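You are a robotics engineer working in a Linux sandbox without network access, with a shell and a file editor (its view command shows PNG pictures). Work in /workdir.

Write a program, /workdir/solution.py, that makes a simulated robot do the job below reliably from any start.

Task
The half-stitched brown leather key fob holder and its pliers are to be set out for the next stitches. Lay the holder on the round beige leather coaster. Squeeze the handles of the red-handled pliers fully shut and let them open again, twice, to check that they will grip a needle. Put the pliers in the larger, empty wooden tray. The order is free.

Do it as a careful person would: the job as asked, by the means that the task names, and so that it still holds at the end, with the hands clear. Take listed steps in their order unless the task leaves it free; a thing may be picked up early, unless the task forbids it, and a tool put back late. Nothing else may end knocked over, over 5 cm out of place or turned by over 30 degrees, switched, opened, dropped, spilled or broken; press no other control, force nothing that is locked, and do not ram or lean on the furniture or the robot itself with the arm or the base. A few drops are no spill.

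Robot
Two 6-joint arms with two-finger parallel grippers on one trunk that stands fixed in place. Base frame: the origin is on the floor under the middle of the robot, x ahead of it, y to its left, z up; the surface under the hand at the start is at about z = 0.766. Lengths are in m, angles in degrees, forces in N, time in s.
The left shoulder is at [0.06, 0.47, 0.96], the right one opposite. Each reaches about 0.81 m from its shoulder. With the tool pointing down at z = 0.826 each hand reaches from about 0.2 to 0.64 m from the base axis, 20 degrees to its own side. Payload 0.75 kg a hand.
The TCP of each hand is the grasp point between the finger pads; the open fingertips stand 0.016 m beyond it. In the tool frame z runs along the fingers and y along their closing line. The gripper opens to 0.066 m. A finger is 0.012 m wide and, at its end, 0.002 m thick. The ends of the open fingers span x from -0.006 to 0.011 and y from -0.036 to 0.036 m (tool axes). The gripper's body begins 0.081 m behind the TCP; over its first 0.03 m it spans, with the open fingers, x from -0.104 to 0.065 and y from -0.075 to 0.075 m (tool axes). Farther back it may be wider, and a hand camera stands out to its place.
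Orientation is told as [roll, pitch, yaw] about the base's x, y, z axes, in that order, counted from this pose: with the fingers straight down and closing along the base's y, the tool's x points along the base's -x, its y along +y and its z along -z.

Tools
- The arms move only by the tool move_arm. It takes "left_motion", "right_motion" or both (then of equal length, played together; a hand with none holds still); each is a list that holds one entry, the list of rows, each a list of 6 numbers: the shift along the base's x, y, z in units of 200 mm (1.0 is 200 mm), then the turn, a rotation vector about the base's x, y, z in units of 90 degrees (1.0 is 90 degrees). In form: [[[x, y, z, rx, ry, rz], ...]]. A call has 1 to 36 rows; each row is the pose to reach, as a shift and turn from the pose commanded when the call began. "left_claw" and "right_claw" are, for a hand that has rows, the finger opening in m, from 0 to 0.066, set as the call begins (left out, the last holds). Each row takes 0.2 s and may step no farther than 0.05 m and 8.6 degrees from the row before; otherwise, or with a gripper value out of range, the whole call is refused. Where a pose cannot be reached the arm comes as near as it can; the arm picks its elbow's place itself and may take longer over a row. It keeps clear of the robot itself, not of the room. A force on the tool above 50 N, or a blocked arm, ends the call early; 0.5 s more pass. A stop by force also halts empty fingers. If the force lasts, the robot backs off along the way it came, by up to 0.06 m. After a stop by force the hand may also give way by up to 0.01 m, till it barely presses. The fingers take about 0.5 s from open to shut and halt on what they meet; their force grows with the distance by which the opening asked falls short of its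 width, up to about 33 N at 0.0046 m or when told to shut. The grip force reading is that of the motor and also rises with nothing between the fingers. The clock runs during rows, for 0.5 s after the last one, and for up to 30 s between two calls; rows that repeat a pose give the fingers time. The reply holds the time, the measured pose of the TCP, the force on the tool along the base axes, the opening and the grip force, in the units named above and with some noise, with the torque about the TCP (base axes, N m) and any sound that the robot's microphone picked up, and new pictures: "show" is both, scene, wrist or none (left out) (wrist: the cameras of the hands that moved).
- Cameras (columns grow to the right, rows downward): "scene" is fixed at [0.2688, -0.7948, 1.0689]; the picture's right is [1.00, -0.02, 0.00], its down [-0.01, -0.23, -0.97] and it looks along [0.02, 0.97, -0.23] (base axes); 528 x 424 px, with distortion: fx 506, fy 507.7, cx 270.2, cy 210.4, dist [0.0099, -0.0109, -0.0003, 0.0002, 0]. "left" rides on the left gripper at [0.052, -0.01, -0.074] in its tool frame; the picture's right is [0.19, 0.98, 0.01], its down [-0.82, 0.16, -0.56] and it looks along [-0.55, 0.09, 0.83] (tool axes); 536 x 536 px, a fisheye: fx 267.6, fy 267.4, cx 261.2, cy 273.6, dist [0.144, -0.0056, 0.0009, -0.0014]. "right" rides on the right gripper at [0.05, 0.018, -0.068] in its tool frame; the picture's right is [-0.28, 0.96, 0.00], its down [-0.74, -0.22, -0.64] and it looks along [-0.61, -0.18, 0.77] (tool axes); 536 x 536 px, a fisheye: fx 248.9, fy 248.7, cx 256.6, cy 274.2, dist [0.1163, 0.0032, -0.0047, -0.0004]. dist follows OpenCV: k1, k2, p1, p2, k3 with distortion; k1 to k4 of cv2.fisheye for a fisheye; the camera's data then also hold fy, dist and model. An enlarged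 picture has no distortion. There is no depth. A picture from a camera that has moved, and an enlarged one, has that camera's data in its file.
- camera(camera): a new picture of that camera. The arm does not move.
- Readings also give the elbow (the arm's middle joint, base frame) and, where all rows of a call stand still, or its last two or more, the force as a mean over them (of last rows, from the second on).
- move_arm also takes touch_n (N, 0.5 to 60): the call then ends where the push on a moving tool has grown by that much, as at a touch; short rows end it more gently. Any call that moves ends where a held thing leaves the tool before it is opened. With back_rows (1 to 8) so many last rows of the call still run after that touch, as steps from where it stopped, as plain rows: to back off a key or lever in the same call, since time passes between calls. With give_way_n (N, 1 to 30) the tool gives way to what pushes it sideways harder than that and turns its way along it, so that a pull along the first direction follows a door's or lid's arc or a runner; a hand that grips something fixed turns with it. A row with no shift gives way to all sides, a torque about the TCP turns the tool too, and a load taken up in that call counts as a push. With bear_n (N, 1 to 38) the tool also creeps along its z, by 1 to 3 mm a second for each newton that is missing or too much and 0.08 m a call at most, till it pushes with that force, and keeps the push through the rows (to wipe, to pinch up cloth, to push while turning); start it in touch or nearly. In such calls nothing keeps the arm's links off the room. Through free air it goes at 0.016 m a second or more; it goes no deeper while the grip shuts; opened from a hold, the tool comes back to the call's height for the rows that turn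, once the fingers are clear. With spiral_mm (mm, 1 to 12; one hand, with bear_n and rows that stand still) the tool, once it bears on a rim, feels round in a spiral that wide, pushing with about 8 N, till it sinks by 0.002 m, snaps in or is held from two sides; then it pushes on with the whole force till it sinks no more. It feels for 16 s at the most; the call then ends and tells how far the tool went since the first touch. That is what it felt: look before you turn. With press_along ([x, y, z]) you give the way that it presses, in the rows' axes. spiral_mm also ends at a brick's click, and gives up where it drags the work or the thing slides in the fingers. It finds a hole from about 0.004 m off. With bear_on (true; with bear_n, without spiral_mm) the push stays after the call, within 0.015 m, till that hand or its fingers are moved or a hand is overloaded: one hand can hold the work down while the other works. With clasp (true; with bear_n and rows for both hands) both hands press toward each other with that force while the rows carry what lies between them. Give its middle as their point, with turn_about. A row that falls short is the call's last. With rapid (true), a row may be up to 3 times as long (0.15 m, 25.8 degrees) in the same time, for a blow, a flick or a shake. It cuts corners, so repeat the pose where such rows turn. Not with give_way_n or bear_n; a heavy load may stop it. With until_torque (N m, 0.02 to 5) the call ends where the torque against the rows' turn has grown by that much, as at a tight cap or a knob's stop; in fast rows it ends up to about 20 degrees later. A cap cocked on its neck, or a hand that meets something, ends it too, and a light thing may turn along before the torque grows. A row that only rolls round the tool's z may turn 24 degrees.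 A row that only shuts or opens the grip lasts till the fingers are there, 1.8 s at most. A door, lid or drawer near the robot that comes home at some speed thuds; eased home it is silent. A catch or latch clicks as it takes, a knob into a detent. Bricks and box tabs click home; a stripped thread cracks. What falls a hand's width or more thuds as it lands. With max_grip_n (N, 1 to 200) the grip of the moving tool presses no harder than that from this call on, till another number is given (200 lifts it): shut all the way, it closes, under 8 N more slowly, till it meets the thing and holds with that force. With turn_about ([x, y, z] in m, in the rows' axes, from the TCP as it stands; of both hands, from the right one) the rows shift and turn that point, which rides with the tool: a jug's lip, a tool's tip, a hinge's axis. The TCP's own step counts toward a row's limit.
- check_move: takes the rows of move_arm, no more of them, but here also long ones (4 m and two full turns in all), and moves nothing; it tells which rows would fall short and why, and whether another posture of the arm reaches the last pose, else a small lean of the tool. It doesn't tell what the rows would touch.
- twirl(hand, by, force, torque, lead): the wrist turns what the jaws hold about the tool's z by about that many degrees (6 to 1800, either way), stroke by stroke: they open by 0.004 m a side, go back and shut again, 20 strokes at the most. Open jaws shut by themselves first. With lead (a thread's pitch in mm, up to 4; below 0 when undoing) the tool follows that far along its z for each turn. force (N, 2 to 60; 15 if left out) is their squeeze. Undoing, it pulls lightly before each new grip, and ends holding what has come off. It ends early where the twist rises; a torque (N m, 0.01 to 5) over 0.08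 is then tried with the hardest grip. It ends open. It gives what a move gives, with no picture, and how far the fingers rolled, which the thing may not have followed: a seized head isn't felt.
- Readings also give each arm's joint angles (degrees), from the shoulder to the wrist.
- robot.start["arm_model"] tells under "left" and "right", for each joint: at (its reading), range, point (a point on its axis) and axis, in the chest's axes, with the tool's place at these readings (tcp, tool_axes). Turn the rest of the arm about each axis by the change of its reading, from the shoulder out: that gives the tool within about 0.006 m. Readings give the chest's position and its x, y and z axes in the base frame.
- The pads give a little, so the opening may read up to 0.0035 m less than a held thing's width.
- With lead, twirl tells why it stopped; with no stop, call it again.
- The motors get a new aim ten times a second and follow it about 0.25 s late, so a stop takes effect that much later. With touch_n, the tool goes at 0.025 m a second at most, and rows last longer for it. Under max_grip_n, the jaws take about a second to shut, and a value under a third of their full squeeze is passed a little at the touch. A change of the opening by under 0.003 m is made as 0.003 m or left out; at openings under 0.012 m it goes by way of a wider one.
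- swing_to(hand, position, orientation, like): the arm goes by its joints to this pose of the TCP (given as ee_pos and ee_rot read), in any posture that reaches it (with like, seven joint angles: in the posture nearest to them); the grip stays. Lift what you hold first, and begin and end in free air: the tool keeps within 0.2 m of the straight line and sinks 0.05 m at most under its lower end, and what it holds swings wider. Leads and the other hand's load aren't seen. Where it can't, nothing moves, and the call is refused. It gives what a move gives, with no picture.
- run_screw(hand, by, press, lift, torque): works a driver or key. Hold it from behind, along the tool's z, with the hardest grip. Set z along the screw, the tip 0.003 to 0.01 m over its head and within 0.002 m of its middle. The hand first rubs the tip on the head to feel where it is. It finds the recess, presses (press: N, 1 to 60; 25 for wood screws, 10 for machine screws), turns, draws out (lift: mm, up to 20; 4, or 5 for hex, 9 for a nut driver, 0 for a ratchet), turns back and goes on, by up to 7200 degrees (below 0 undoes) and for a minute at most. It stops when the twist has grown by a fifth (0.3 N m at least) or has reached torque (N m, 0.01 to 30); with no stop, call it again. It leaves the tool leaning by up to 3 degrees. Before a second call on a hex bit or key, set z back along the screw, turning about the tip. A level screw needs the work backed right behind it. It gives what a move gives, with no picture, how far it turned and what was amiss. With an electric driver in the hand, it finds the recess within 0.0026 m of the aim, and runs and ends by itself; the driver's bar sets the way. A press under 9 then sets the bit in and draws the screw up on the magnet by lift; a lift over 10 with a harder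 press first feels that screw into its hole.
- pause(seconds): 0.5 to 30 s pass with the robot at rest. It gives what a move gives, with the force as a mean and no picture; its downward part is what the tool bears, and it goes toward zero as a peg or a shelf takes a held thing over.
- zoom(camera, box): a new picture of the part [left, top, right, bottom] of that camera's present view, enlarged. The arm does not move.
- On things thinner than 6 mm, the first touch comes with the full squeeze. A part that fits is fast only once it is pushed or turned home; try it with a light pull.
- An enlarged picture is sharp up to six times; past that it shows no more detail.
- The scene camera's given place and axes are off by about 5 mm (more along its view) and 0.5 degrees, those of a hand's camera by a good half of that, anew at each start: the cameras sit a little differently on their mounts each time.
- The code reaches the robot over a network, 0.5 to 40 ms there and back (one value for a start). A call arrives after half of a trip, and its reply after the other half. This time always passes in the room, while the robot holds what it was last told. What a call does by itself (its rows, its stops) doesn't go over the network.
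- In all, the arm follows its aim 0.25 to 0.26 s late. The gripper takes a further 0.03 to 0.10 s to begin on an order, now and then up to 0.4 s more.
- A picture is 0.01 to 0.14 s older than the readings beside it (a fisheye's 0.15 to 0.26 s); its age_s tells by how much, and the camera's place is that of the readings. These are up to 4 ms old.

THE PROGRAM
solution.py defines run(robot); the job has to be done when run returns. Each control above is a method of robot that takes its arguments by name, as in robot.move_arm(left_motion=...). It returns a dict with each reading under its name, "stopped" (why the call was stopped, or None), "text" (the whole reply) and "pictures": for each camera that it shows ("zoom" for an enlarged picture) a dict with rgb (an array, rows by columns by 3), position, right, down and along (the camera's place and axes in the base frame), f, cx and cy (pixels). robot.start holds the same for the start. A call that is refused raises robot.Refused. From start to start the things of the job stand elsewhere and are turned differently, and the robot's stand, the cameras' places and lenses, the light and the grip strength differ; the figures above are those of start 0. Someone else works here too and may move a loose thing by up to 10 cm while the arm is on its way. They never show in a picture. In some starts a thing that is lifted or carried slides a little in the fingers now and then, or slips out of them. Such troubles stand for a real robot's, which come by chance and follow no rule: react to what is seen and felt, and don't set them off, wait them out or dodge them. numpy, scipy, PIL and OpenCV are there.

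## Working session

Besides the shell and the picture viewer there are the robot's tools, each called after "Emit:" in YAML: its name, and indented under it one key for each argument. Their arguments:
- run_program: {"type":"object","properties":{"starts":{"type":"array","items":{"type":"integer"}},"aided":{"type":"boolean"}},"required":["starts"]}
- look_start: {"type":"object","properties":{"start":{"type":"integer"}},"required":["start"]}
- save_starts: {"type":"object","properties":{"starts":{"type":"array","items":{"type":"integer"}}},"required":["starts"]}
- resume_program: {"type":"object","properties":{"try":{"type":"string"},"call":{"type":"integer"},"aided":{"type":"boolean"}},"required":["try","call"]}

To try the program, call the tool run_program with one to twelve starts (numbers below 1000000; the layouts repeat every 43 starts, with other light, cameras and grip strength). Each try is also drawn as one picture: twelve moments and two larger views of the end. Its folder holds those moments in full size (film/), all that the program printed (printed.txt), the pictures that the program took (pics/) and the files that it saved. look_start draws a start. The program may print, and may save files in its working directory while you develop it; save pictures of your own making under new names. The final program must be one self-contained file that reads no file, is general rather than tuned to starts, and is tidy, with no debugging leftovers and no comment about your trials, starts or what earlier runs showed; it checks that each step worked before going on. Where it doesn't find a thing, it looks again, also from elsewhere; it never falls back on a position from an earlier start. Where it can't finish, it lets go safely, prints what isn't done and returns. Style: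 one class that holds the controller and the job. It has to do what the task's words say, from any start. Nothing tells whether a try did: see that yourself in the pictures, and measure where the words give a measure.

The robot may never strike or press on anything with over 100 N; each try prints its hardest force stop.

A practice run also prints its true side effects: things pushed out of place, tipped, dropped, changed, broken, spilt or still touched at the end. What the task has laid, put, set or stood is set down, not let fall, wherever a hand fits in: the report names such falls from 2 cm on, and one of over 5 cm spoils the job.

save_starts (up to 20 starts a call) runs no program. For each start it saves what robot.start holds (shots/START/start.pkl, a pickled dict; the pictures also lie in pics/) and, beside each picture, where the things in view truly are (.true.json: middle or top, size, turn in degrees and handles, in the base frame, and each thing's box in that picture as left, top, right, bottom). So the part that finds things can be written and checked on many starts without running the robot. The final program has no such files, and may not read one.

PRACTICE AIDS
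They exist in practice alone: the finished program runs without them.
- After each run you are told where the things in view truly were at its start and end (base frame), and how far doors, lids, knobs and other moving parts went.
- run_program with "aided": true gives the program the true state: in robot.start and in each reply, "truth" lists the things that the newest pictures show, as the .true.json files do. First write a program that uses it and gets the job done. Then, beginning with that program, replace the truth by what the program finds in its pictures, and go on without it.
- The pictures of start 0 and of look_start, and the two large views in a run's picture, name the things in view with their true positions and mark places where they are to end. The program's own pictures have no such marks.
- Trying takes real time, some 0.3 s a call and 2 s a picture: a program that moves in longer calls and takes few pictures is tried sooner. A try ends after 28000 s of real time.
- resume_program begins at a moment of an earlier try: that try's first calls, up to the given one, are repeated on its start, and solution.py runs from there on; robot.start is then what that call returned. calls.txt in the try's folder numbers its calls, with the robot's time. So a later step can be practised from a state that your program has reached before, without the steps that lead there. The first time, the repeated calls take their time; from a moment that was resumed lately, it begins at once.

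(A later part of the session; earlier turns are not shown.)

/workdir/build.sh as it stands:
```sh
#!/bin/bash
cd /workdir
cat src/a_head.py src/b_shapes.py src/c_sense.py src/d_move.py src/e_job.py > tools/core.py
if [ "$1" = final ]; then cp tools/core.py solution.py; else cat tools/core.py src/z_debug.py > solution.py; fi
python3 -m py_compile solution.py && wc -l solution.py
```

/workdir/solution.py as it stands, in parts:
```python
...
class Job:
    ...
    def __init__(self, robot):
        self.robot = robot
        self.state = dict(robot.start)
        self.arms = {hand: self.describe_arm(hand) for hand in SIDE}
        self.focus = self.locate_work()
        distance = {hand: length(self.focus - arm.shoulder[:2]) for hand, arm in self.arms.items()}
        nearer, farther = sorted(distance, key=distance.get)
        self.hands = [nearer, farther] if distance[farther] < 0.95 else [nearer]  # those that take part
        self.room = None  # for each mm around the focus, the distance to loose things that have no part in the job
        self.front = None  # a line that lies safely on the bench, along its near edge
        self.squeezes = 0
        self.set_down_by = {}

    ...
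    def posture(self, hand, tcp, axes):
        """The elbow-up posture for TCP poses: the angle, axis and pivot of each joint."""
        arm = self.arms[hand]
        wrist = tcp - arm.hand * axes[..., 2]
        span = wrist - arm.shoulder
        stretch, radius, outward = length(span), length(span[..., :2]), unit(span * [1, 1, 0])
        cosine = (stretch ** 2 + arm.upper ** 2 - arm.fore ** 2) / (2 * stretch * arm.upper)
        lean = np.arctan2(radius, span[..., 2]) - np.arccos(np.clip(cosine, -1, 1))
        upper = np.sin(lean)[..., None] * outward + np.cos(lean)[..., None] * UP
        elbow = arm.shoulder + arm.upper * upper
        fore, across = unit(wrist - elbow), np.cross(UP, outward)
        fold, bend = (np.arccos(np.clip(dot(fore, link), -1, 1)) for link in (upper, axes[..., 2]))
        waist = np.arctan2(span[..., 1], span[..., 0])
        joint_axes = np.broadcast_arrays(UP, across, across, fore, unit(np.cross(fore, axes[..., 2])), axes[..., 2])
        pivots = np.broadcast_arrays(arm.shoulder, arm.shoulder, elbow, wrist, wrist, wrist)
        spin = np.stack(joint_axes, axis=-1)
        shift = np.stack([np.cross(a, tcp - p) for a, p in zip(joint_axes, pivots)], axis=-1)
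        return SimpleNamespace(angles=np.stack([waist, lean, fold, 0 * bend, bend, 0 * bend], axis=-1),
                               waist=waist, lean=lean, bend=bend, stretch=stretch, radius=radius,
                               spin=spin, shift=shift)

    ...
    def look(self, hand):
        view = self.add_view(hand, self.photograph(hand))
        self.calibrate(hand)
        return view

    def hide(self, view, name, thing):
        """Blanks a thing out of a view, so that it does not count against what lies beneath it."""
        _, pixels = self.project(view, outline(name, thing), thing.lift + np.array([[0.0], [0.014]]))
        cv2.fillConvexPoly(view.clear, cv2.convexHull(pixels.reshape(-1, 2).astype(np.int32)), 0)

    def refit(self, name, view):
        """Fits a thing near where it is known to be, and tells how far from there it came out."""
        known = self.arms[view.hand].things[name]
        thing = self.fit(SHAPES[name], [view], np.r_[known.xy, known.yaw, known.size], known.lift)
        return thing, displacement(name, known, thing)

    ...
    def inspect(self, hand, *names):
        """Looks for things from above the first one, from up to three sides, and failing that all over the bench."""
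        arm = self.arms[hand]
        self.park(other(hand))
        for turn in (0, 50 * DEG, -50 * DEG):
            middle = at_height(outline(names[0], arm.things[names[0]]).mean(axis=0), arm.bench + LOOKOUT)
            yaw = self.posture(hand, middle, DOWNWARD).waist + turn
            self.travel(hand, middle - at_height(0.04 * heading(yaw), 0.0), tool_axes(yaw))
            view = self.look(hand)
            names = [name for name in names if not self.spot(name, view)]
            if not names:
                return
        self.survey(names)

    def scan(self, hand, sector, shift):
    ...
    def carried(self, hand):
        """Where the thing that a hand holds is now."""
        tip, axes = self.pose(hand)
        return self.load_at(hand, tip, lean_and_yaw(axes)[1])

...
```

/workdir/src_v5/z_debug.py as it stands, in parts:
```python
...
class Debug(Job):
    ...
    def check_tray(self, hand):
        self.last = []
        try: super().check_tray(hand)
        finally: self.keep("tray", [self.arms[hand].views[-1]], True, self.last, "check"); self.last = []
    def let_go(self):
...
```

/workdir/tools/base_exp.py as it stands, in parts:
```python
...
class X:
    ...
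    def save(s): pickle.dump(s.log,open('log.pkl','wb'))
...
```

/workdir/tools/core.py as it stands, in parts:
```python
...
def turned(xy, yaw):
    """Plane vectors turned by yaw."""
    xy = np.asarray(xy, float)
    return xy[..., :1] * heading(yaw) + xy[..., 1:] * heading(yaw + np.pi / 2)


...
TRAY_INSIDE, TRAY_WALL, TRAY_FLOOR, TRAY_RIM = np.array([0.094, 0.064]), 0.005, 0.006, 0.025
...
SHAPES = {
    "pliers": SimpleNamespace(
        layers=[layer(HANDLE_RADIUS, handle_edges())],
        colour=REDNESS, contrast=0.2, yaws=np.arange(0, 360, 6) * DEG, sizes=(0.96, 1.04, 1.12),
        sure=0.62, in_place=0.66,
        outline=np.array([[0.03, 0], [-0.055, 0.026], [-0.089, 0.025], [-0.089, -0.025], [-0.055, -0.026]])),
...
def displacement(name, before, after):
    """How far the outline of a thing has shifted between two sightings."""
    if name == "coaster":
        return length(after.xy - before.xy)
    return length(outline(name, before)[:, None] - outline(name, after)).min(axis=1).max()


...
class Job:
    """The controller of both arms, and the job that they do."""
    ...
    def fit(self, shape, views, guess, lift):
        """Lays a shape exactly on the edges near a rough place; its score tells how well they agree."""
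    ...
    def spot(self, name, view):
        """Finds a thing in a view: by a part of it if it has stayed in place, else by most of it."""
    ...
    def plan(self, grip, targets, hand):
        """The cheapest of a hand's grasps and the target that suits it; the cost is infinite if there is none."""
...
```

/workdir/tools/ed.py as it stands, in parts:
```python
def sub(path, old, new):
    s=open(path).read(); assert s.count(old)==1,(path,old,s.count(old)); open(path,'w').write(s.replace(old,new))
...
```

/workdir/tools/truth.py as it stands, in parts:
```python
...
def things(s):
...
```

```bash
cd /workdir && cat /tmp/bash_jobs.1000/afe52a9bd18f/stdout /tmp/bash_jobs.1000/afe52a9bd18f/stderr | tail; cat > tools/trayfit.py <<'EOF'
import sys,pickle,glob; sys.path.insert(0,'/workdir/tools')
from core import *
def load(f):
    J=Job.__new__(Job); J.arms,J.hands,J.focus,hand,T=pickle.load(open(f,'rb')); return J,hand,T
def restarts(J,views,t):
    out=[]
    for ds in (-0.06,0.06):
        for c in ([0,0],[1,1],[1,-1],[-1,1],[-1,-1]):
            out.append(J.fit(SHAPES['tray'],views,np.r_[t.xy+turned(ds*TRAY_INSIDE*c,t.yaw),t.yaw,t.size+ds],0.0))
    return max(out,key=lambda t:t.score)
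if __name__=='__main__':
  for f in sys.argv[1:]:
    J,hand,T=load(f); a=J.arms[hand]; t0=a.things['tray']; v=a.views[-1]
    ok=J.spot('tray',v); t=a.things['tray']; b=restarts(J,[v],t)
    tr=T.get('finished work tray'); ts=max(tr['size'][:2])/(2*0.099) if tr else 0
    print(f[8:-4], f"true {ts:.3f} survey {t0.size:.3f}/{t0.score:.2f} look {int(ok)} {t.size:.3f}/{t.score:.2f} seen {t.seen:.2f} best {b.size:.3f}/{b.score:.2f} d {1000*displacement('tray',t,b):.0f}", '<<<' if displacement('tray',t,b)>0.003 else '',flush=True)
EOF
ls /tmp/rp/*.pkl | OMP_NUM_THREADS=1 xargs -n 27 -P 2 python3 tools/trayfit.py | sort
```

```text
54
54

real	19m1.057s
user	36m13.423s
sys	0m11.873s
035_start40 true 0.990 survey 0.987/0.89 look 1 0.941/0.91 seen 0.80 best 0.941/0.91 d 0 
035_start41 true 0.934 survey 0.932/0.95 look 1 0.924/0.91 seen 0.94 best 0.900/0.92 d 6 <<<
035_start4301 true 1.126 survey 1.126/0.80 look 1 1.120/0.81 seen 0.90 best 1.095/0.81 d 6 <<<
035_start4302 true 0.960 survey 0.952/0.92 look 1 0.943/0.81 seen 0.83 best 0.943/0.81 d 1 
035_start4303 true 0.934 survey 0.930/0.94 look 1 0.922/0.93 seen 0.86 best 0.923/0.93 d 0 
035_start4305 true 1.071 survey 1.063/0.81 look 1 1.050/0.83 seen 0.81 best 1.050/0.83 d 0 
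035_start4306 true 1.071 survey 1.064/0.94 look 1 1.059/0.88 seen 0.87 best 1.061/0.91 d 0 
035_start4308 true 0.990 survey 0.992/0.94 look 1 0.979/0.95 seen 0.88 best 0.950/0.92 d 7 <<<
035_start4309 true 0.975 survey 1.082/0.65 look 1 0.939/0.91 seen 0.94 best 0.940/0.91 d 0 
035_start4311 true 0.914 survey 0.898/0.65 look 1 0.954/0.72 seen 0.90 best 0.955/0.73 d 0 
035_start4312 true 1.116 survey 1.116/0.93 look 1 1.110/0.85 seen 0.83 best 1.077/0.89 d 7 <<<
036_start4300 true 1.000 survey 0.991/0.91 look 1 0.988/0.85 seen 0.87 best 0.960/0.89 d 7 <<<
036_start4304 true 0.995 survey 0.988/0.92 look 1 0.985/0.88 seen 0.92 best 0.985/0.90 d 0 
036_start4307 true 0.949 survey 1.008/0.76 look 1 0.899/0.88 seen 0.90 best 0.927/0.84 d 7 <<<
036_start4310 true 1.005 survey 0.999/0.90 look 1 0.956/0.91 seen 0.79 best 0.956/0.92 d 0 
036_start4313 true 0.924 survey 0.921/0.94 look 1 0.916/0.89 seen 0.83 best 0.890/0.93 d 6 <<<
036_start4314 true 1.000 survey 0.998/0.91 look 1 0.962/0.91 seen 0.88 best 0.963/0.91 d 0 
036_start4315 true 1.030 survey 1.026/0.94 look 1 1.023/0.88 seen 0.83 best 1.023/0.88 d 0 
036_start4316 true 0.944 survey 0.992/0.75 look 1 0.908/0.91 seen 0.81 best 0.908/0.91 d 0 
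036_start4331 true 1.056 survey 1.051/0.89 look 1 1.019/0.87 seen 0.84 best 1.019/0.88 d 0 
036_start4342 true 1.091 survey 1.085/0.95 look 1 1.071/0.92 seen 0.83 best 1.070/0.92 d 0 
037_start4317 true 0.924 survey 0.919/0.85 look 1 0.891/0.90 seen 0.86 best 0.892/0.90 d 0 
037_start4318 true 0.955 survey 0.952/0.92 look 1 0.946/0.85 seen 0.88 best 0.916/0.86 d 7 <<<
037_start4319 true 1.005 survey 1.003/0.92 look 1 0.997/0.92 seen 0.82 best 0.966/0.89 d 7 <<<
037_start4320 true 0.929 survey 1.021/0.71 look 1 0.891/0.88 seen 0.83 best 0.920/0.88 d 7 <<<
037_start4321 true 0.924 survey 0.923/0.91 look 1 0.914/0.88 seen 0.99 best 0.914/0.89 d 0 
037_start4322 true 1.071 survey 1.069/0.93 look 1 1.066/0.92 seen 0.80 best 1.068/0.92 d 1 
037_start4323 true 0.949 survey 0.944/0.94 look 1 0.938/0.86 seen 0.94 best 0.915/0.93 d 5 <<<
037_start4324 true 0.939 survey 0.933/0.94 look 1 0.923/0.85 seen 0.88 best 0.923/0.91 d 0 
037_start4325 true 0.990 survey 0.972/0.85 look 1 0.938/0.89 seen 0.89 best 0.938/0.89 d 0 
037_start4326 true 1.111 survey 1.108/0.93 look 1 1.100/0.87 seen 0.87 best 1.099/0.87 d 0 
038_start4327 true 0.889 survey 0.884/0.88 look 1 0.872/0.86 seen 0.88 best 0.872/0.91 d 0 
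038_start4328 true 0.960 survey 1.029/0.67 look 1 0.897/0.89 seen 0.87 best 0.909/0.89 d 4 <<<
038_start4329 true 0.919 survey 0.913/0.91 look 1 0.913/0.81 seen 0.93 best 0.886/0.89 d 6 <<<
038_start4330 true 1.015 survey 1.018/0.70 look 1 1.012/0.70 seen 0.77 best 0.976/0.90 d 9 <<<
038_start4332 true 0.990 survey 0.983/0.92 look 1 0.952/0.91 seen 0.89 best 0.954/0.91 d 1 
038_start4333 true 1.035 survey 1.035/0.93 look 1 1.026/0.87 seen 0.92 best 1.027/0.87 d 0 
038_start4334 true 0.995 survey 0.991/0.94 look 1 0.986/0.92 seen 0.82 best 0.958/0.90 d 7 <<<
038_start4335 true 1.086 survey 1.077/0.89 look 1 1.073/0.85 seen 0.85 best 1.041/0.89 d 8 <<<
038_start4336 true 1.076 survey 1.076/0.92 look 1 1.063/0.89 seen 0.81 best 1.063/0.89 d 0 
038_start4337 true 0.864 survey 0.860/0.90 look 1 0.827/0.88 seen 0.90 best 0.827/0.88 d 0 
039_start4338 true 1.091 survey 1.088/0.80 look 1 1.084/0.74 seen 0.77 best 1.082/0.80 d 1 
039_start4339 true 0.934 survey 0.927/0.89 look 1 0.889/0.90 seen 0.80 best 0.895/0.90 d 3 
039_start4340 true 0.990 survey 0.985/0.91 look 1 0.976/0.88 seen 0.79 best 0.940/0.89 d 6 <<<
040_start4341 true 0.934 survey 0.934/0.90 look 1 0.929/0.84 seen 0.97 best 0.929/0.88 d 0 
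040_start8601 true 1.126 survey 1.123/0.82 look 1 1.113/0.72 seen 0.68 best 1.112/0.72 d 0 
040_start8602 true 0.960 survey 0.951/0.90 look 1 0.933/0.77 seen 0.94 best 0.932/0.77 d 0 
040_start8603 true 0.934 survey 0.926/0.87 look 1 0.909/0.82 seen 0.86 best 0.882/0.88 d 7 <<<
040_start8605 true 1.071 survey 1.065/0.81 look 1 1.061/0.79 seen 0.87 best 1.030/0.84 d 7 <<<
040_start8606 true 1.071 survey 1.066/0.95 look 1 1.056/0.92 seen 0.83 best 1.057/0.92 d 0 
040_start8608 true 0.990 survey 0.988/0.91 look 1 0.975/0.89 seen 0.90 best 0.950/0.92 d 6 <<<
040_start8609 true 0.975 survey 0.974/0.66 look 1 0.936/0.86 seen 0.85 best 0.938/0.88 d 0 
040_start8611 true 0.914 survey 0.969/0.65 look 1 0.959/0.75 seen 0.88 best 0.962/0.75 d 1 
040_start8612 true 1.116 survey 1.118/0.89 look 1 1.111/0.80 seen 0.80 best 1.076/0.88 d 8 <<<
```

```bash
cd /workdir && cat tools/ed.py | head -20; python3 - <<'EOF'
import glob,re
W={};T=[]
for f in sorted(glob.glob('runs/0[1-4]*/log.txt')):
    if int(f[5:8])<19: continue
    size={};plan=None;held=False
    for l in open(f):
        m=re.search(r'\] (?:same|see) (\w+) (\w+) \d+ .* size ([\d.]+)',l)
        if m and (m[1]!='pliers' or (m[1],m[2]) not in size): size[m[1],m[2]]=float(m[3])
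        m=re.search(r'\] plan (\w+) (\w+) \[(.*?)\] \S+ (\w+) .* size ([\d.]+)',l)
        if m: plan=(m[1],m[2],[float(x) for x in m[3].split()],m[4],float(m[5]))
        m=re.search(r'\] grip (\w+) 0.0 -> ([\d.]+)',l)
        if m and plan:
            s=size.get(plan[:2],plan[4]) if plan[0]=='holder' else plan[4]
            kind=plan[0]+('-squeeze' if plan[3]=='in_place' else '-dome' if abs(plan[2][5])>=10 else '')
            W.setdefault(kind,[]).append(round(float(m[2])/s,1)); T.append(last); plan=None
        m=re.search(r'\] touch (\S+)',l)
        if m: last=float(m[1])
for k,v in W.items(): print(k,len(v),sorted(v))
print('touch',len(T),sorted(T)[:5],sorted(T)[-10:])
EOF
```

```text
def sub(path, old, new):
    s=open(path).read(); assert s.count(old)==1,(path,old,s.count(old)); open(path,'w').write(s.replace(old,new))
def between(path, a, b, new):
    s=open(path).read(); i=s.index(a); j=s.index(b,i) if b else len(s); open(path,'w').write(s[:i]+new+s[j:])
A,B,C,D,E,Z=('/workdir/src/'+n for n in('a_head.py','b_shapes.py','c_sense.py','d_move.py','e_job.py','z_debug.py'))
pliers 68 [6.7, 6.7, 6.7, 6.8, 6.8, 6.8, 6.8, 6.8, 6.8, 6.8, 6.8, 6.8, 6.8, 6.8, 6.8, 6.8, 6.8, 6.8, 6.8, 6.9, 6.9, 6.9, 6.9, 6.9, 6.9, 6.9, 6.9, 6.9, 6.9, 7.0, 7.0, 7.0, 7.0, 7.0, 7.0, 7.0, 7.0, 7.0, 7.0, 7.0, 7.0, 7.0, 7.0, 7.0, 7.0, 7.0, 7.0, 7.0, 7.0, 7.0, 7.0, 7.0, 7.0, 7.0, 7.0, 7.1, 7.1, 7.1, 7.1, 7.1, 7.2, 7.2, 7.2, 7.2, 7.2, 7.2, 7.3, 7.4]
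pliers-squeeze 46 [38.5, 38.6, 38.8, 38.9, 38.9, 39.0, 39.0, 39.0, 39.0, 39.0, 39.0, 39.1, 39.1, 39.1, 39.1, 39.1, 39.1, 39.1, 39.2, 39.2, 39.2, 39.2, 39.2, 39.2, 39.2, 39.2, 39.3, 39.3, 39.3, 39.3, 39.3, 39.3, 39.3, 39.3, 39.3, 39.3, 39.4, 39.4, 39.4, 39.4, 39.4, 39.5, 39.5, 39.5, 39.6, 39.6]
holder 54 [47.4, 47.7, 53.3, 53.9, 53.9, 54.1, 54.2, 54.4, 54.5, 54.5, 54.6, 54.7, 55.0, 55.1, 55.2, 55.2, 55.2, 55.4, 55.4, 55.5, 55.5, 55.6, 55.6, 55.7, 55.7, 55.8, 55.8, 55.9, 56.0, 56.0, 56.0, 56.1, 56.3, 56.3, 56.4, 56.4, 56.4, 56.5, 56.5, 56.5, 56.6, 56.7, 56.8, 56.8, 56.8, 56.9, 56.9, 57.0, 57.1, 57.2, 57.6, 57.9, 57.9, 58.6]
holder-dome 14 [46.0, 46.6, 46.9, 47.1, 47.3, 47.3, 47.6, 47.7, 47.8, 48.0, 48.3, 48.5, 48.9, 49.6]
touch 182 [-6.3, -3.4, -3.0, -2.7, -2.7] [2.4, 2.5, 2.5, 2.9, 3.2, 3.4, 4.0, 4.0, 4.8, 5.4]
```

Emit:
run_program:
  starts: [4342]
  aided: true

```text
start 4342: the program ran to its end; ended at 329 s after 166 calls; force stops 0; side effects: none; picture: runs/045_start4342/film.png
truly, at the start (base frame, m): leather key fob holder middle [0.631, 0.128, 0.866], turned -142.0 degrees; leather coaster blank middle [0.317, 0.312, 0.856], turned 31.0 degrees; pliers handle middle [0.318, 0.162, 0.859], turned to 11.0 degrees (shut 11.0, open 0.0); needle-nose pliers middle [0.339, 0.143, 0.859], turned 29.0 degrees; finished work tray middle [0.402, -0.242, 0.867], turned 168.0 degrees; clamp screw middle [0.565, 0.448, 0.945], turned to 0.0 degrees (shut 0.0, open 720.0); spare harness needle middle [0.487, 0.23, 0.854], turned -48.0 degrees; clamp jaw middle [0.559, 0.532, 0.947], slid to 0.0 (shut 0.0, open 0.009); opened needle packet middle [0.562, 0.365, 0.854], its own corners [[0.518, 0.395, 0.854], [0.535, 0.319, 0.854], [0.605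, 0.335, 0.854], [0.588, 0.41, 0.854]], 100% lying open; thread burner middle [0.573, -0.176, 0.863], turned -35.0 degrees; waxed thread middle [0.566, 0.058, 0.854]; bone folder middle [0.611, 0.285, 0.857], turned -19.0 degrees; thread burner button middle [0.584, -0.184, 0.873], slid to -0.0 (shut 0.0, open 0.002); leather offcut middle [0.655, 0.476, 0.855], turned -66.0 degrees; glue spatula middle [0.708, 0.322, 0.857], turned -12.0 degrees; thread spool middle [0.701, -0.257, 0.876], turned -124.0 degrees
truly, at the end (base frame, m): leather key fob holder middle [0.315, 0.31, 0.87], turned 159.0 degrees; leather coaster blank middle [0.32, 0.311, 0.856], turned 31.0 degrees; pliers handle middle [0.409, -0.225, 0.865], turned to 11.0 degrees (shut 11.0, open 0.0); needle-nose pliers middle [0.401, -0.252, 0.865], turned -38.0 degrees; finished work tray middle [0.403, -0.242, 0.867], turned 168.0 degrees; car key fob unlock button middle [0.303, 0.323, 0.875], slid to -0.0 (shut 0.0, open 0.001); car key fob lock button middle [0.298, 0.309, 0.875], slid to -0.0 (shut 0.0, open 0.001); car key fob middle [0.319, 0.309, 0.867], turned 160.0 degrees; pen pot middle [0.458, -0.516, 0.903], turned 5.0 degrees; thread tail middle [0.321, 0.254, 0.857]; clamp screw middle [0.565, 0.448, 0.945], turned to 0.0 degrees (shut 0.0, open 720.0); clamp jaw middle [0.559, 0.532, 0.947], slid to 0.0 (shut 0.0, open 0.009); opened needle packet middle [0.562, 0.365, 0.854], its own corners [[0.518, 0.395, 0.854], [0.535, 0.319, 0.854], [0.605, 0.335, 0.854], [0.588, 0.41, 0.854]], 100% lying open; waxed thread middle [0.451, 0.125, 0.856]; bone folder middle [0.611, 0.285, 0.857], turned -19.0 degrees; waxed thread middle [0.506, 0.147, 0.856]
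truly, parts that move: pliers handle turns from 11 (shut) to 0 (open) degrees: 11 at the start, -0 to 11 on the way, 11 at the end; clamp screw turns from 0 (shut) to 720 (open) degrees: 0 at the start, 0 to 0 on the way, 0 at the end; clamp jaw slides from 0 (shut) to 9 (open) mm: 0 at the start, 0 to 0 on the way, 0 at the end; thread burner button slides from 0 (shut) to 2 (open) mm: -0 at the start, -0 to -0 on the way, -0 at the end; car key fob unlock button slides from 0 (shut) to 1 (open) mm: -0 at the start, -0 to -0 on the way, -0 at the end; car key fob lock button slides from 0 (shut) to 1 (open) mm: -0 at the start, -0 to -0 on the way, -0 at the end; brown key loop ring turns from -140 (shut) to 140 (open) degrees: -0 at the start, -0 to -0 on the way, -0 at the end; red key loop rivet slides from 0 (shut) to 2 (open) mm: 0 at the start, 0 to 0 on the way, 0 at the end
calls 166 cpu 67 MB 334
```

```bash
cd /workdir && python3 - <<'EOF'
import sys; sys.path.insert(0,'tools')
from ed import *
import glob
f=[p for p in (A,B,C,D,E) if 'self.set_down_by = {}' in open(p).read()][0]
sub(f,"""        self.squeezes = 0
""","""        self.doubted = None  # the sighting of the tray that a hand with a load last failed to confirm
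        self.squeezes = 0
""")
sub(E,'''        view = self.look(hand)
        self.hide(view, self.arms[hand].load.name, self.carried(hand))
        tray, shift = self.refit("tray", view)
        if tray.seen > 0.12 and (tray.support < 0.45 * tray.seen or shift > 0.015):
            raise RuntimeError("the tray is no longer where it was")
''','''        arm = self.arms[hand]
        if self.doubted and displacement("tray", self.doubted, arm.things["tray"]) < 0.01:
            return  # a full view has since shown the tray at that very place, so this one misleads
        view = self.look(hand)
        self.hide(view, arm.load.name, self.carried(hand))
        tray, shift = self.refit("tray", view)
        if tray.seen > 0.12 and (tray.support < 0.45 * tray.seen or shift > 0.015):
            self.doubted = arm.things["tray"]
            raise RuntimeError("the tray is not seen where it was")
''')
EOF
./build.sh final && awk 'length>120' solution.py | wc -l && diff final_v4.py solution.py; cp solution.py final_v5.py
```

```text
1277 solution.py
0
419a420
>         self.doubted = None  # the sighting of the tray that a hand with a load last failed to confirm
1128a1130,1132
>         arm = self.arms[hand]
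>         if self.doubted and displacement("tray", self.doubted, arm.things["tray"]) < 0.01:
>             return  # a full view has since shown the tray at that very place, so this one misleads
1130c1134
<         self.hide(view, self.arms[hand].load.name, self.carried(hand))
---
>         self.hide(view, arm.load.name, self.carried(hand))
1133c1137,1138
<             raise RuntimeError("the tray is no longer where it was")
---
>             self.doubted = arm.things["tray"]
>             raise RuntimeError("the tray is not seen where it was")
```

Emit:
run_program:
  starts: [8611,63]

```text
start 8611: the program ran to its end; ended at 237 s after 111 calls; force stops 0; side effects: none; picture: runs/046_start8611/film.png
truly, at the start (base frame, m): leather key fob holder middle [0.527, -0.12, 0.766], turned -153.0 degrees; leather coaster blank middle [0.301, 0.081, 0.757], turned -103.0 degrees; pliers handle middle [0.391, -0.024, 0.76], turned to 11.0 degrees (shut 11.0, open 0.0); needle-nose pliers middle [0.37, -0.012, 0.759], turned -138.0 degrees; finished work tray middle [0.256, -0.305, 0.766], turned -85.0 degrees; clamp screw middle [0.525, 0.163, 0.834], turned to 0.0 degrees (shut 0.0, open 720.0); opened needle packet middle [0.508, 0.093, 0.756], its own corners [[0.476, 0.125, 0.755], [0.478, 0.058, 0.755], [0.54, 0.06, 0.755], [0.538, 0.127, 0.755]], 100% lying open; broken needle point middle [0.449, -0.023, 0.756], turned -76.0 degrees; clamp jaw middle [0.534, 0.235, 0.836], slid to 0.0 (shut 0.0, open 0.007); bone folder middle [0.537, 0.017, 0.758], turned -31.0 degrees; spare harness needle middle [0.473, -0.055, 0.756], turned -141.0 degrees; waxed thread middle [0.483, -0.208, 0.758]; thread burner button middle [0.487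, -0.339, 0.771], slid to -0.0 (shut 0.0, open 0.002); thread burner middle [0.496, -0.33, 0.763], turned -136.0 degrees; leather offcut middle [0.596, 0.197, 0.756], turned -64.0 degrees; glue spatula middle [0.653, 0.049, 0.758], turned -21.0 degrees
truly, at the end (base frame, m): leather key fob holder middle [0.299, 0.08, 0.769], turned -144.0 degrees; leather coaster blank middle [0.301, 0.083, 0.757], turned -103.0 degrees; pliers handle middle [0.238, -0.304, 0.765], turned to 11.0 degrees (shut 11.0, open 0.0); needle-nose pliers middle [0.257, -0.289, 0.765], turned 110.0 degrees; finished work tray middle [0.258, -0.303, 0.766], turned -85.0 degrees; lid middle [0.363, -0.578, 0.869], turned 147.0 degrees; dark brown dye bottle middle [0.363, -0.578, 0.814], turned 147.0 degrees; thread spool middle [0.5, -0.466, 0.776], turned -89.0 degrees; leather offcut middle [0.491, 0.312, 0.756], turned 48.0 degrees; thread burner middle [0.496, -0.33, 0.763], turned -136.0 degrees; leather wallet back middle [0.453, -0.624, 0.758], turned -92.0 degrees; clamp jaw middle [0.534, 0.235, 0.836], slid to 0.0 (shut 0.0, open 0.007); dyeing board middle [0.496, -0.629, 0.756], turned -96.0 degrees; dye dish middle [0.57, -0.52, 0.773], turned -96.0 degrees; leather offcut middle [0.578, 0.318, 0.756], turned -52.0 degrees; clamp screw middle [0.525, 0.163, 0.834], turned to 0.0 degrees (shut 0.0, open 720.0)
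truly, parts that move: pliers handle turns from 11 (shut) to 0 (open) degrees: 11 at the start, -0 to 11 on the way, 11 at the end; clamp screw turns from 0 (shut) to 720 (open) degrees: 0 at the start, 0 to 0 on the way, 0 at the end; clamp jaw slides from 0 (shut) to 7 (open) mm: 0 at the start, 0 to 0 on the way, 0 at the end; thread burner button slides from 0 (shut) to 2 (open) mm: -0 at the start, -0 to -0 on the way, -0 at the end; car key fob lock button slides from 0 (shut) to 1 (open) mm: -0 at the start, -0 to -0 on the way, -0 at the end; car key fob unlock button slides from 0 (shut) to 1 (open) mm: -0 at the start, -0 to -0 on the way, -0 at the end; red key loop rivet slides from 0 (shut) to 2 (open) mm: 0 at the start, 0 to 0 on the way, 0 at the end

start 63: the program ran to its end; ended at 333 s after 164 calls; force stops 0; side effects: none; picture: runs/046_start63/film.png
truly, at the start (base frame, m): leather key fob holder middle [0.598, 0.15, 0.768], turned -142.0 degrees; leather coaster blank middle [0.419, 0.365, 0.759], turned 42.0 degrees; pliers handle middle [0.322, 0.057, 0.762], turned to 11.0 degrees (shut 11.0, open 0.0); needle-nose pliers middle [0.342, 0.043, 0.761], turned 36.0 degrees; finished work tray middle [0.388, -0.107, 0.768], turned 109.0 degrees; clamp screw middle [0.538, 0.433, 0.838], turned to 0.0 degrees (shut 0.0, open 720.0); broken needle point middle [0.469, 0.284, 0.758], turned -60.0 degrees; spare harness needle middle [0.465, 0.228, 0.758], turned -129.0 degrees; opened needle packet middle [0.535, 0.359, 0.758], its own corners [[0.497, 0.385, 0.757], [0.512, 0.318, 0.757], [0.573, 0.332, 0.757], [0.558, 0.399, 0.757]], 100% lying open; clamp jaw middle [0.532, 0.507, 0.839], slid to 0.0 (shut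 0.0, open 0.008); bone folder middle [0.58, 0.289, 0.76], turned -19.0 degrees; thread burner button middle [0.539, -0.143, 0.774], slid to -0.0 (shut 0.0, open 0.002); thread burner middle [0.545, -0.132, 0.765], turned -118.0 degrees; pen pot middle [0.392, 0.567, 0.808], turned 77.0 degrees; glue spatula middle [0.656, 0.327, 0.76], turned -13.0 degrees; waxed thread middle [0.56, 0.068, 0.759]
truly, at the end (base frame, m): leather key fob holder middle [0.42, 0.365, 0.772], turned -159.0 degrees; leather coaster blank middle [0.422, 0.364, 0.759], turned 41.0 degrees; pliers handle middle [0.422, -0.165, 0.767], turned to 11.0 degrees (shut 11.0, open 0.0); needle-nose pliers middle [0.405, -0.183, 0.767], turned -62.0 degrees; finished work tray middle [0.407, -0.179, 0.768], turned 109.0 degrees; car key fob unlock button middle [0.403, 0.366, 0.776], slid to -0.0 (shut 0.0, open 0.001); car key fob lock button middle [0.408, 0.354, 0.776], slid to -0.0 (shut 0.0, open 0.001); car key fob middle [0.422, 0.366, 0.769], turned -160.0 degrees; pen pot middle [0.392, 0.567, 0.808], turned 77.0 degrees; thread tail middle [0.435, 0.319, 0.76]; clamp screw middle [0.538, 0.433, 0.838], turned to 0.0 degrees (shut 0.0, open 720.0); clamp jaw middle [0.532, 0.507, 0.839], slid to 0.0 (shut 0.0, open 0.008); opened needle packet middle [0.535, 0.359, 0.758], its own corners [[0.497, 0.385, 0.757], [0.512, 0.318, 0.757], [0.573, 0.332, 0.757], [0.558, 0.399, 0.757]], 100% lying open; leather offcut middle [0.534, 0.609, 0.758], turned 35.0 degrees; bone folder middle [0.58, 0.289, 0.76], turned -19.0 degrees; leather offcut middle [0.625, 0.455, 0.758], turned -105.0 degrees
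truly, parts that move: pliers handle turns from 11 (shut) to 0 (open) degrees: 11 at the start, -0 to 11 on the way, 11 at the end; clamp screw turns from 0 (shut) to 720 (open) degrees: 0 at the start, 0 to 0 on the way, 0 at the end; clamp jaw slides from 0 (shut) to 8 (open) mm: 0 at the start, 0 to 0 on the way, 0 at the end; thread burner button slides from 0 (shut) to 2 (open) mm: -0 at the start, -0 to -0 on the way, -0 at the end; car key fob unlock button slides from 0 (shut) to 1 (open) mm: -0 at the start, -0 to -0 on the way, -0 at the end; car key fob lock button slides from 0 (shut) to 1 (open) mm: -0 at the start, -0 to -0 on the way, -0 at the end; red key loop rivet slides from 0 (shut) to 2 (open) mm: 0 at the start, 0 to 0 on the way, 0 at the end; brown key loop rivet slides from 0 (shut) to 2 (open) mm: 0 at the start, 0 to 0 on the way, 0 at the end
```

```bash
cd /workdir && ./build.sh && sed -i 's/tray.support < 0.45 \* tray.seen/tray.support < 0.999 * tray.seen/' solution.py && grep -c "0.999 \* tray" solution.py; python3 -c "
from PIL import Image, ImageDraw
import glob
F=[f for f in sorted(glob.glob('runs/046_start63/pics/*_right.png'))][7:]
print([f[-13:-10] for f in F])
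W=Image.new('RGB',(300*6,300*((len(F)+5)//6)))
for k,f in enumerate(F):
    im=Image.open(f).convert('RGB').resize((300,300)); ImageDraw.Draw(im).text((3,3),f[-13:-10],fill=(255,255,0)); W.paste(im,(300*(k%6),300*(k//6)))
W.save('/tmp/right_views_63.png')"
```

```text
1364 solution.py
1
['060', '064', '066', '068', '081', '093', '095', '099', '101', '103', '115', '128', '132', '134', '136', '143', '146', '187']
```

View /tmp/right_views_63.png

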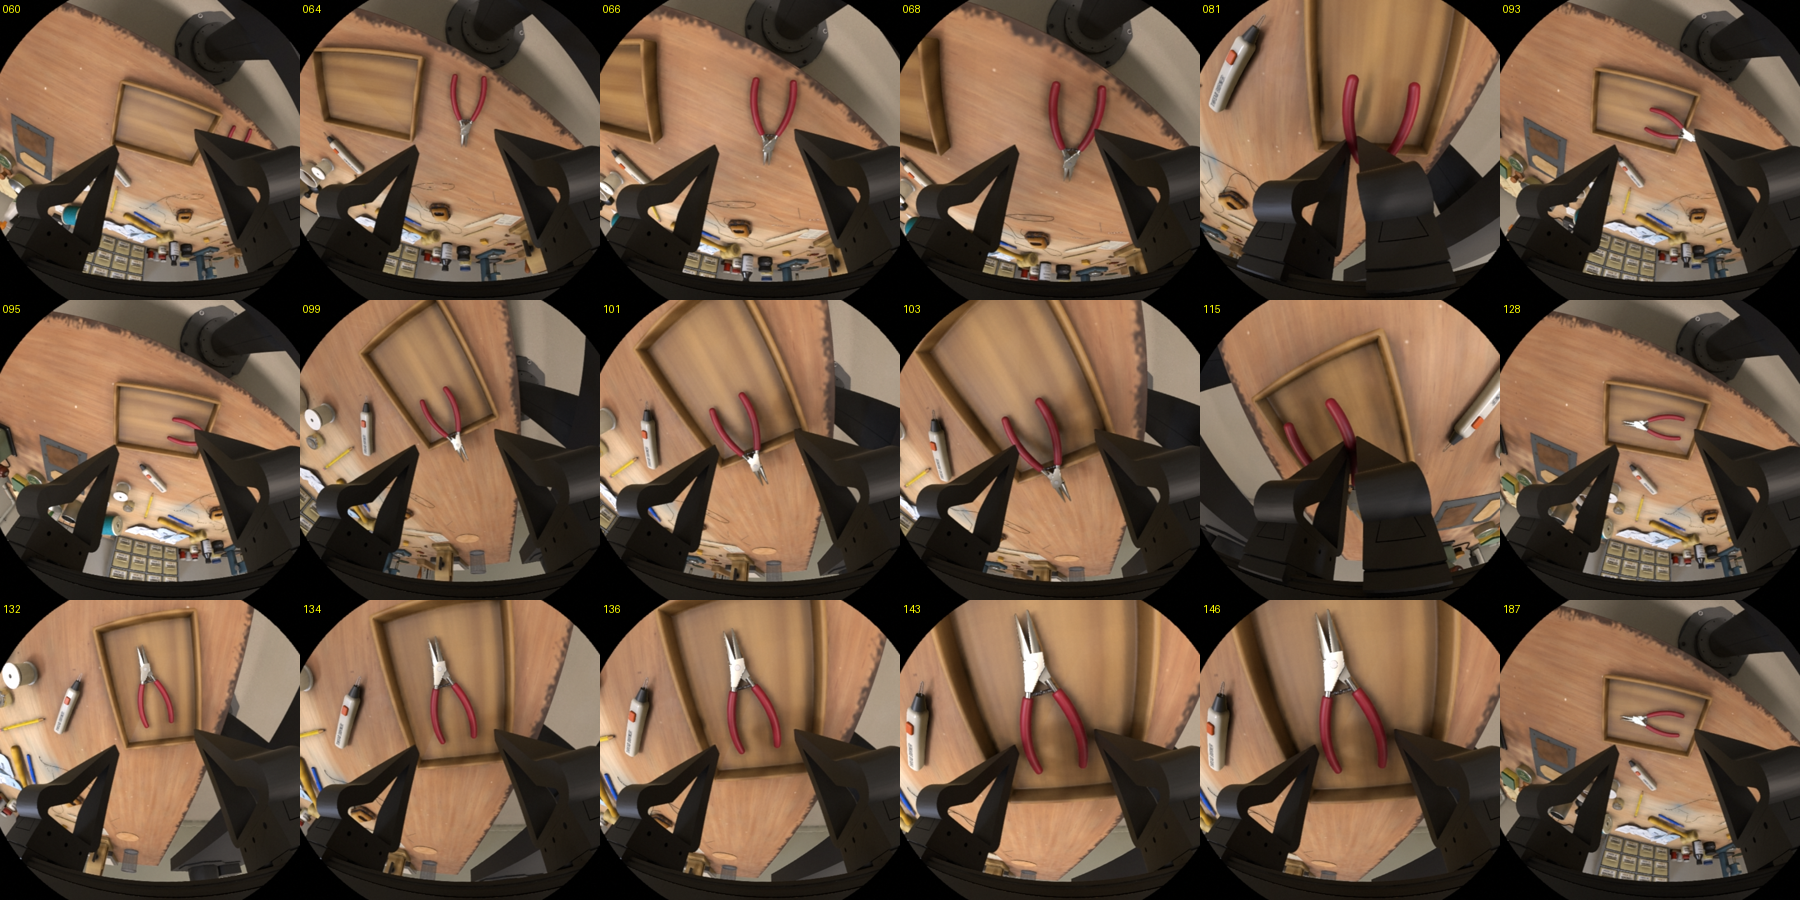

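Emit:
run_program:
  starts: [8611]
  aided: true

```text
start 8611: the program ran to its end; ended at 428 s after 209 calls; force stops 0; side effects: none; picture: runs/047_start8611/film.png
truly, at the start (base frame, m): leather key fob holder middle [0.527, -0.12, 0.766], turned -153.0 degrees; leather coaster blank middle [0.301, 0.081, 0.757], turned -103.0 degrees; pliers handle middle [0.391, -0.024, 0.76], turned to 11.0 degrees (shut 11.0, open 0.0); needle-nose pliers middle [0.37, -0.012, 0.759], turned -138.0 degrees; finished work tray middle [0.256, -0.305, 0.766], turned -85.0 degrees; clamp screw middle [0.525, 0.163, 0.834], turned to 0.0 degrees (shut 0.0, open 720.0); opened needle packet middle [0.508, 0.093, 0.756], its own corners [[0.476, 0.125, 0.755], [0.478, 0.058, 0.755], [0.54, 0.06, 0.755], [0.538, 0.127, 0.755]], 100% lying open; broken needle point middle [0.449, -0.023, 0.756], turned -76.0 degrees; clamp jaw middle [0.534, 0.235, 0.836], slid to 0.0 (shut 0.0, open 0.007); bone folder middle [0.537, 0.017, 0.758], turned -31.0 degrees; spare harness needle middle [0.473, -0.055, 0.756], turned -141.0 degrees; waxed thread middle [0.483, -0.208, 0.758]; thread burner button middle [0.487, -0.339, 0.771], slid to -0.0 (shut 0.0, open 0.002); thread burner middle [0.496, -0.33, 0.763], turned -136.0 degrees; leather offcut middle [0.596, 0.197, 0.756], turned -64.0 degrees; glue spatula middle [0.653, 0.049, 0.758], turned -21.0 degrees
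truly, at the end (base frame, m): leather key fob holder middle [0.3, 0.081, 0.769], turned -144.0 degrees; leather coaster blank middle [0.302, 0.084, 0.757], turned -103.0 degrees; pliers handle middle [0.386, 0.024, 0.76], turned to 11.0 degrees (shut 11.0, open 0.0); needle-nose pliers middle [0.363, 0.03, 0.759], turned -124.0 degrees; finished work tray middle [0.256, -0.305, 0.766], turned -85.0 degrees; lid middle [0.346, -0.586, 0.888], turned 103.0 degrees; edge gum bottle middle [0.346, -0.586, 0.824], turned 103.0 degrees; thread spool middle [0.5, -0.466, 0.776], turned -89.0 degrees; thread burner middle [0.496, -0.33, 0.763], turned -136.0 degrees; leather wallet back middle [0.453, -0.624, 0.758], turned -92.0 degrees; clamp jaw middle [0.534, 0.235, 0.836], slid to 0.0 (shut 0.0, open 0.007); dyeing board middle [0.496, -0.629, 0.756], turned -96.0 degrees; dye dish middle [0.57, -0.52, 0.773], turned -96.0 degrees; waxed thread middle [0.301, -0.121, 0.759]; pencil middle [0.585, -0.364, 0.758], turned -165.0 degrees; snap setting anvil middle [0.604, -0.445, 0.766], turned -96.0 degrees
truly, parts that move: pliers handle turns from 11 (shut) to 0 (open) degrees: 11 at the start, -0 to 11 on the way, 11 at the end; clamp screw turns from 0 (shut) to 720 (open) degrees: 0 at the start, 0 to 0 on the way, 0 at the end; clamp jaw slides from 0 (shut) to 7 (open) mm: 0 at the start, 0 to 0 on the way, 0 at the end; thread burner button slides from 0 (shut) to 2 (open) mm: -0 at the start, -0 to -0 on the way, -0 at the end; car key fob lock button slides from 0 (shut) to 1 (open) mm: -0 at the start, -0 to -0 on the way, -0 at the end; car key fob unlock button slides from 0 (shut) to 1 (open) mm: -0 at the start, -0 to -0 on the way, -0 at the end; red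 key loop rivet slides from 0 (shut) to 2 (open) mm: 0 at the start, 0 to 0 on the way, 0 at the end
Trouble: slip
Trouble: the tray is not seen where it was
Trouble: list index out of range
Trouble: list index out of range
Not done: put the pliers in the tray
calls 209 cpu 52 MB 327
```

```bash
cd /workdir && sed -i 's/finally: self.keep("tray", \[self.arms\[hand\].views\[-1\]\], True, self.last, "check"); self.last = \[\]/finally: self.last and self.keep("tray", [self.arms[hand].views[-1]], True, self.last, "check"); self.last = []/' src/z_debug.py && ./build.sh final && sed -i 's/tray.support < 0.45 \* tray.seen/tray.support < 0.999 * tray.seen/' solution.py && diff final_v5.py solution.py
```

```text
1277 solution.py
1136c1136
<         if tray.seen > 0.12 and (tray.support < 0.45 * tray.seen or shift > 0.015):
---
>         if tray.seen > 0.12 and (tray.support < 0.999 * tray.seen or shift > 0.015):
```

Emit:
run_program:
  starts: [8611]
  aided: true

```text
start 8611: the program ran to its end; ended at 398 s after 189 calls; force stops 0; side effects: none; picture: runs/048_start8611/film.png
truly, at the start (base frame, m): leather key fob holder middle [0.527, -0.12, 0.766], turned -153.0 degrees; leather coaster blank middle [0.301, 0.081, 0.757], turned -103.0 degrees; pliers handle middle [0.391, -0.024, 0.76], turned to 11.0 degrees (shut 11.0, open 0.0); needle-nose pliers middle [0.37, -0.012, 0.759], turned -138.0 degrees; finished work tray middle [0.256, -0.305, 0.766], turned -85.0 degrees; clamp screw middle [0.525, 0.163, 0.834], turned to 0.0 degrees (shut 0.0, open 720.0); opened needle packet middle [0.508, 0.093, 0.756], its own corners [[0.476, 0.125, 0.755], [0.478, 0.058, 0.755], [0.54, 0.06, 0.755], [0.538, 0.127, 0.755]], 100%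 lying open; broken needle point middle [0.449, -0.023, 0.756], turned -76.0 degrees; clamp jaw middle [0.534, 0.235, 0.836], slid to 0.0 (shut 0.0, open 0.007); bone folder middle [0.537, 0.017, 0.758], turned -31.0 degrees; spare harness needle middle [0.473, -0.055, 0.756], turned -141.0 degrees; waxed thread middle [0.483, -0.208, 0.758]; thread burner button middle [0.487, -0.339, 0.771], slid to -0.0 (shut 0.0, open 0.002); thread burner middle [0.496, -0.33, 0.763], turned -136.0 degrees; leather offcut middle [0.596, 0.197, 0.756], turned -64.0 degrees; glue spatula middle [0.653, 0.049, 0.758], turned -21.0 degrees
truly, at the end (base frame, m): leather key fob holder middle [0.297, 0.078, 0.769], turned -144.0 degrees; leather coaster blank middle [0.303, 0.081, 0.757], turned -102.0 degrees; pliers handle middle [0.225, -0.309, 0.765], turned to 11.0 degrees (shut 11.0, open 0.0); needle-nose pliers middle [0.242, -0.292, 0.765], turned 118.0 degrees; finished work tray middle [0.255, -0.305, 0.766], turned -86.0 degrees; lid middle [0.363, -0.578, 0.869], turned 147.0 degrees; dark brown dye bottle middle [0.363, -0.578, 0.814], turned 147.0 degrees; thread spool middle [0.5, -0.466, 0.776], turned -89.0 degrees; thread burner button middle [0.487, -0.339, 0.771], slid to -0.0 (shut 0.0, open 0.002); leather offcut middle [0.491, 0.312, 0.756], turned 48.0 degrees; thread burner middle [0.496, -0.33, 0.763], turned -136.0 degrees; clamp jaw middle [0.534, 0.235, 0.836], slid to 0.0 (shut 0.0, open 0.007); leather wallet back middle [0.453, -0.624, 0.758], turned -92.0 degrees; dyeing board middle [0.496, -0.629, 0.756], turned -96.0 degrees; dye dish middle [0.57, -0.52, 0.773], turned -96.0 degrees; leather offcut middle [0.578, 0.318, 0.756], turned -52.0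 degrees
truly, parts that move: pliers handle turns from 11 (shut) to 0 (open) degrees: 11 at the start, -0 to 11 on the way, 11 at the end; clamp screw turns from 0 (shut) to 720 (open) degrees: 0 at the start, 0 to 0 on the way, 0 at the end; clamp jaw slides from 0 (shut) to 7 (open) mm: 0 at the start, 0 to 0 on the way, 0 at the end; thread burner button slides from 0 (shut) to 2 (open) mm: -0 at the start, -0 to -0 on the way, -0 at the end; car key fob lock button slides from 0 (shut) to 1 (open) mm: -0 at the start, -0 to -0 on the way, -0 at the end; car key fob unlock button slides from 0 (shut) to 1 (open) mm: -0 at the start, -0 to -0 on the way, -0 at the end; red key loop rivet slides from 0 (shut) to 2 (open) mm: 0 at the start, 0 to 0 on the way, 0 at the end
Trouble: the right hand was stopped: stopped in row 8 (right hand): the held thing left the tool; the commanded pose is now the measured one
Trouble: the tray is not seen where it was
Trouble: the right hand was stopped: stopped in row 15 (right hand): the held thing left the tool; the commanded pose is now the measured one
```

```bash
cd /workdir && ./build.sh final && cmp solution.py final_v5.py && echo same && grep -c "0.999" solution.py; python3 -c "print([(s,s%43) for s in (12911,51234,77777,123456,250001,314159,499999,606060,808017,987654)])"; ls runs | grep -E "start(12911|51234|77777|123456|250001|314159|499999|606060|808017|987654)$"
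```

```text
1277 solution.py
same
1
[(12911, 11), (51234, 21), (77777, 33), (123456, 3), (250001, 42), (314159, 1), (499999, 38), (606060, 18), (808017, 4), (987654, 30)]
```

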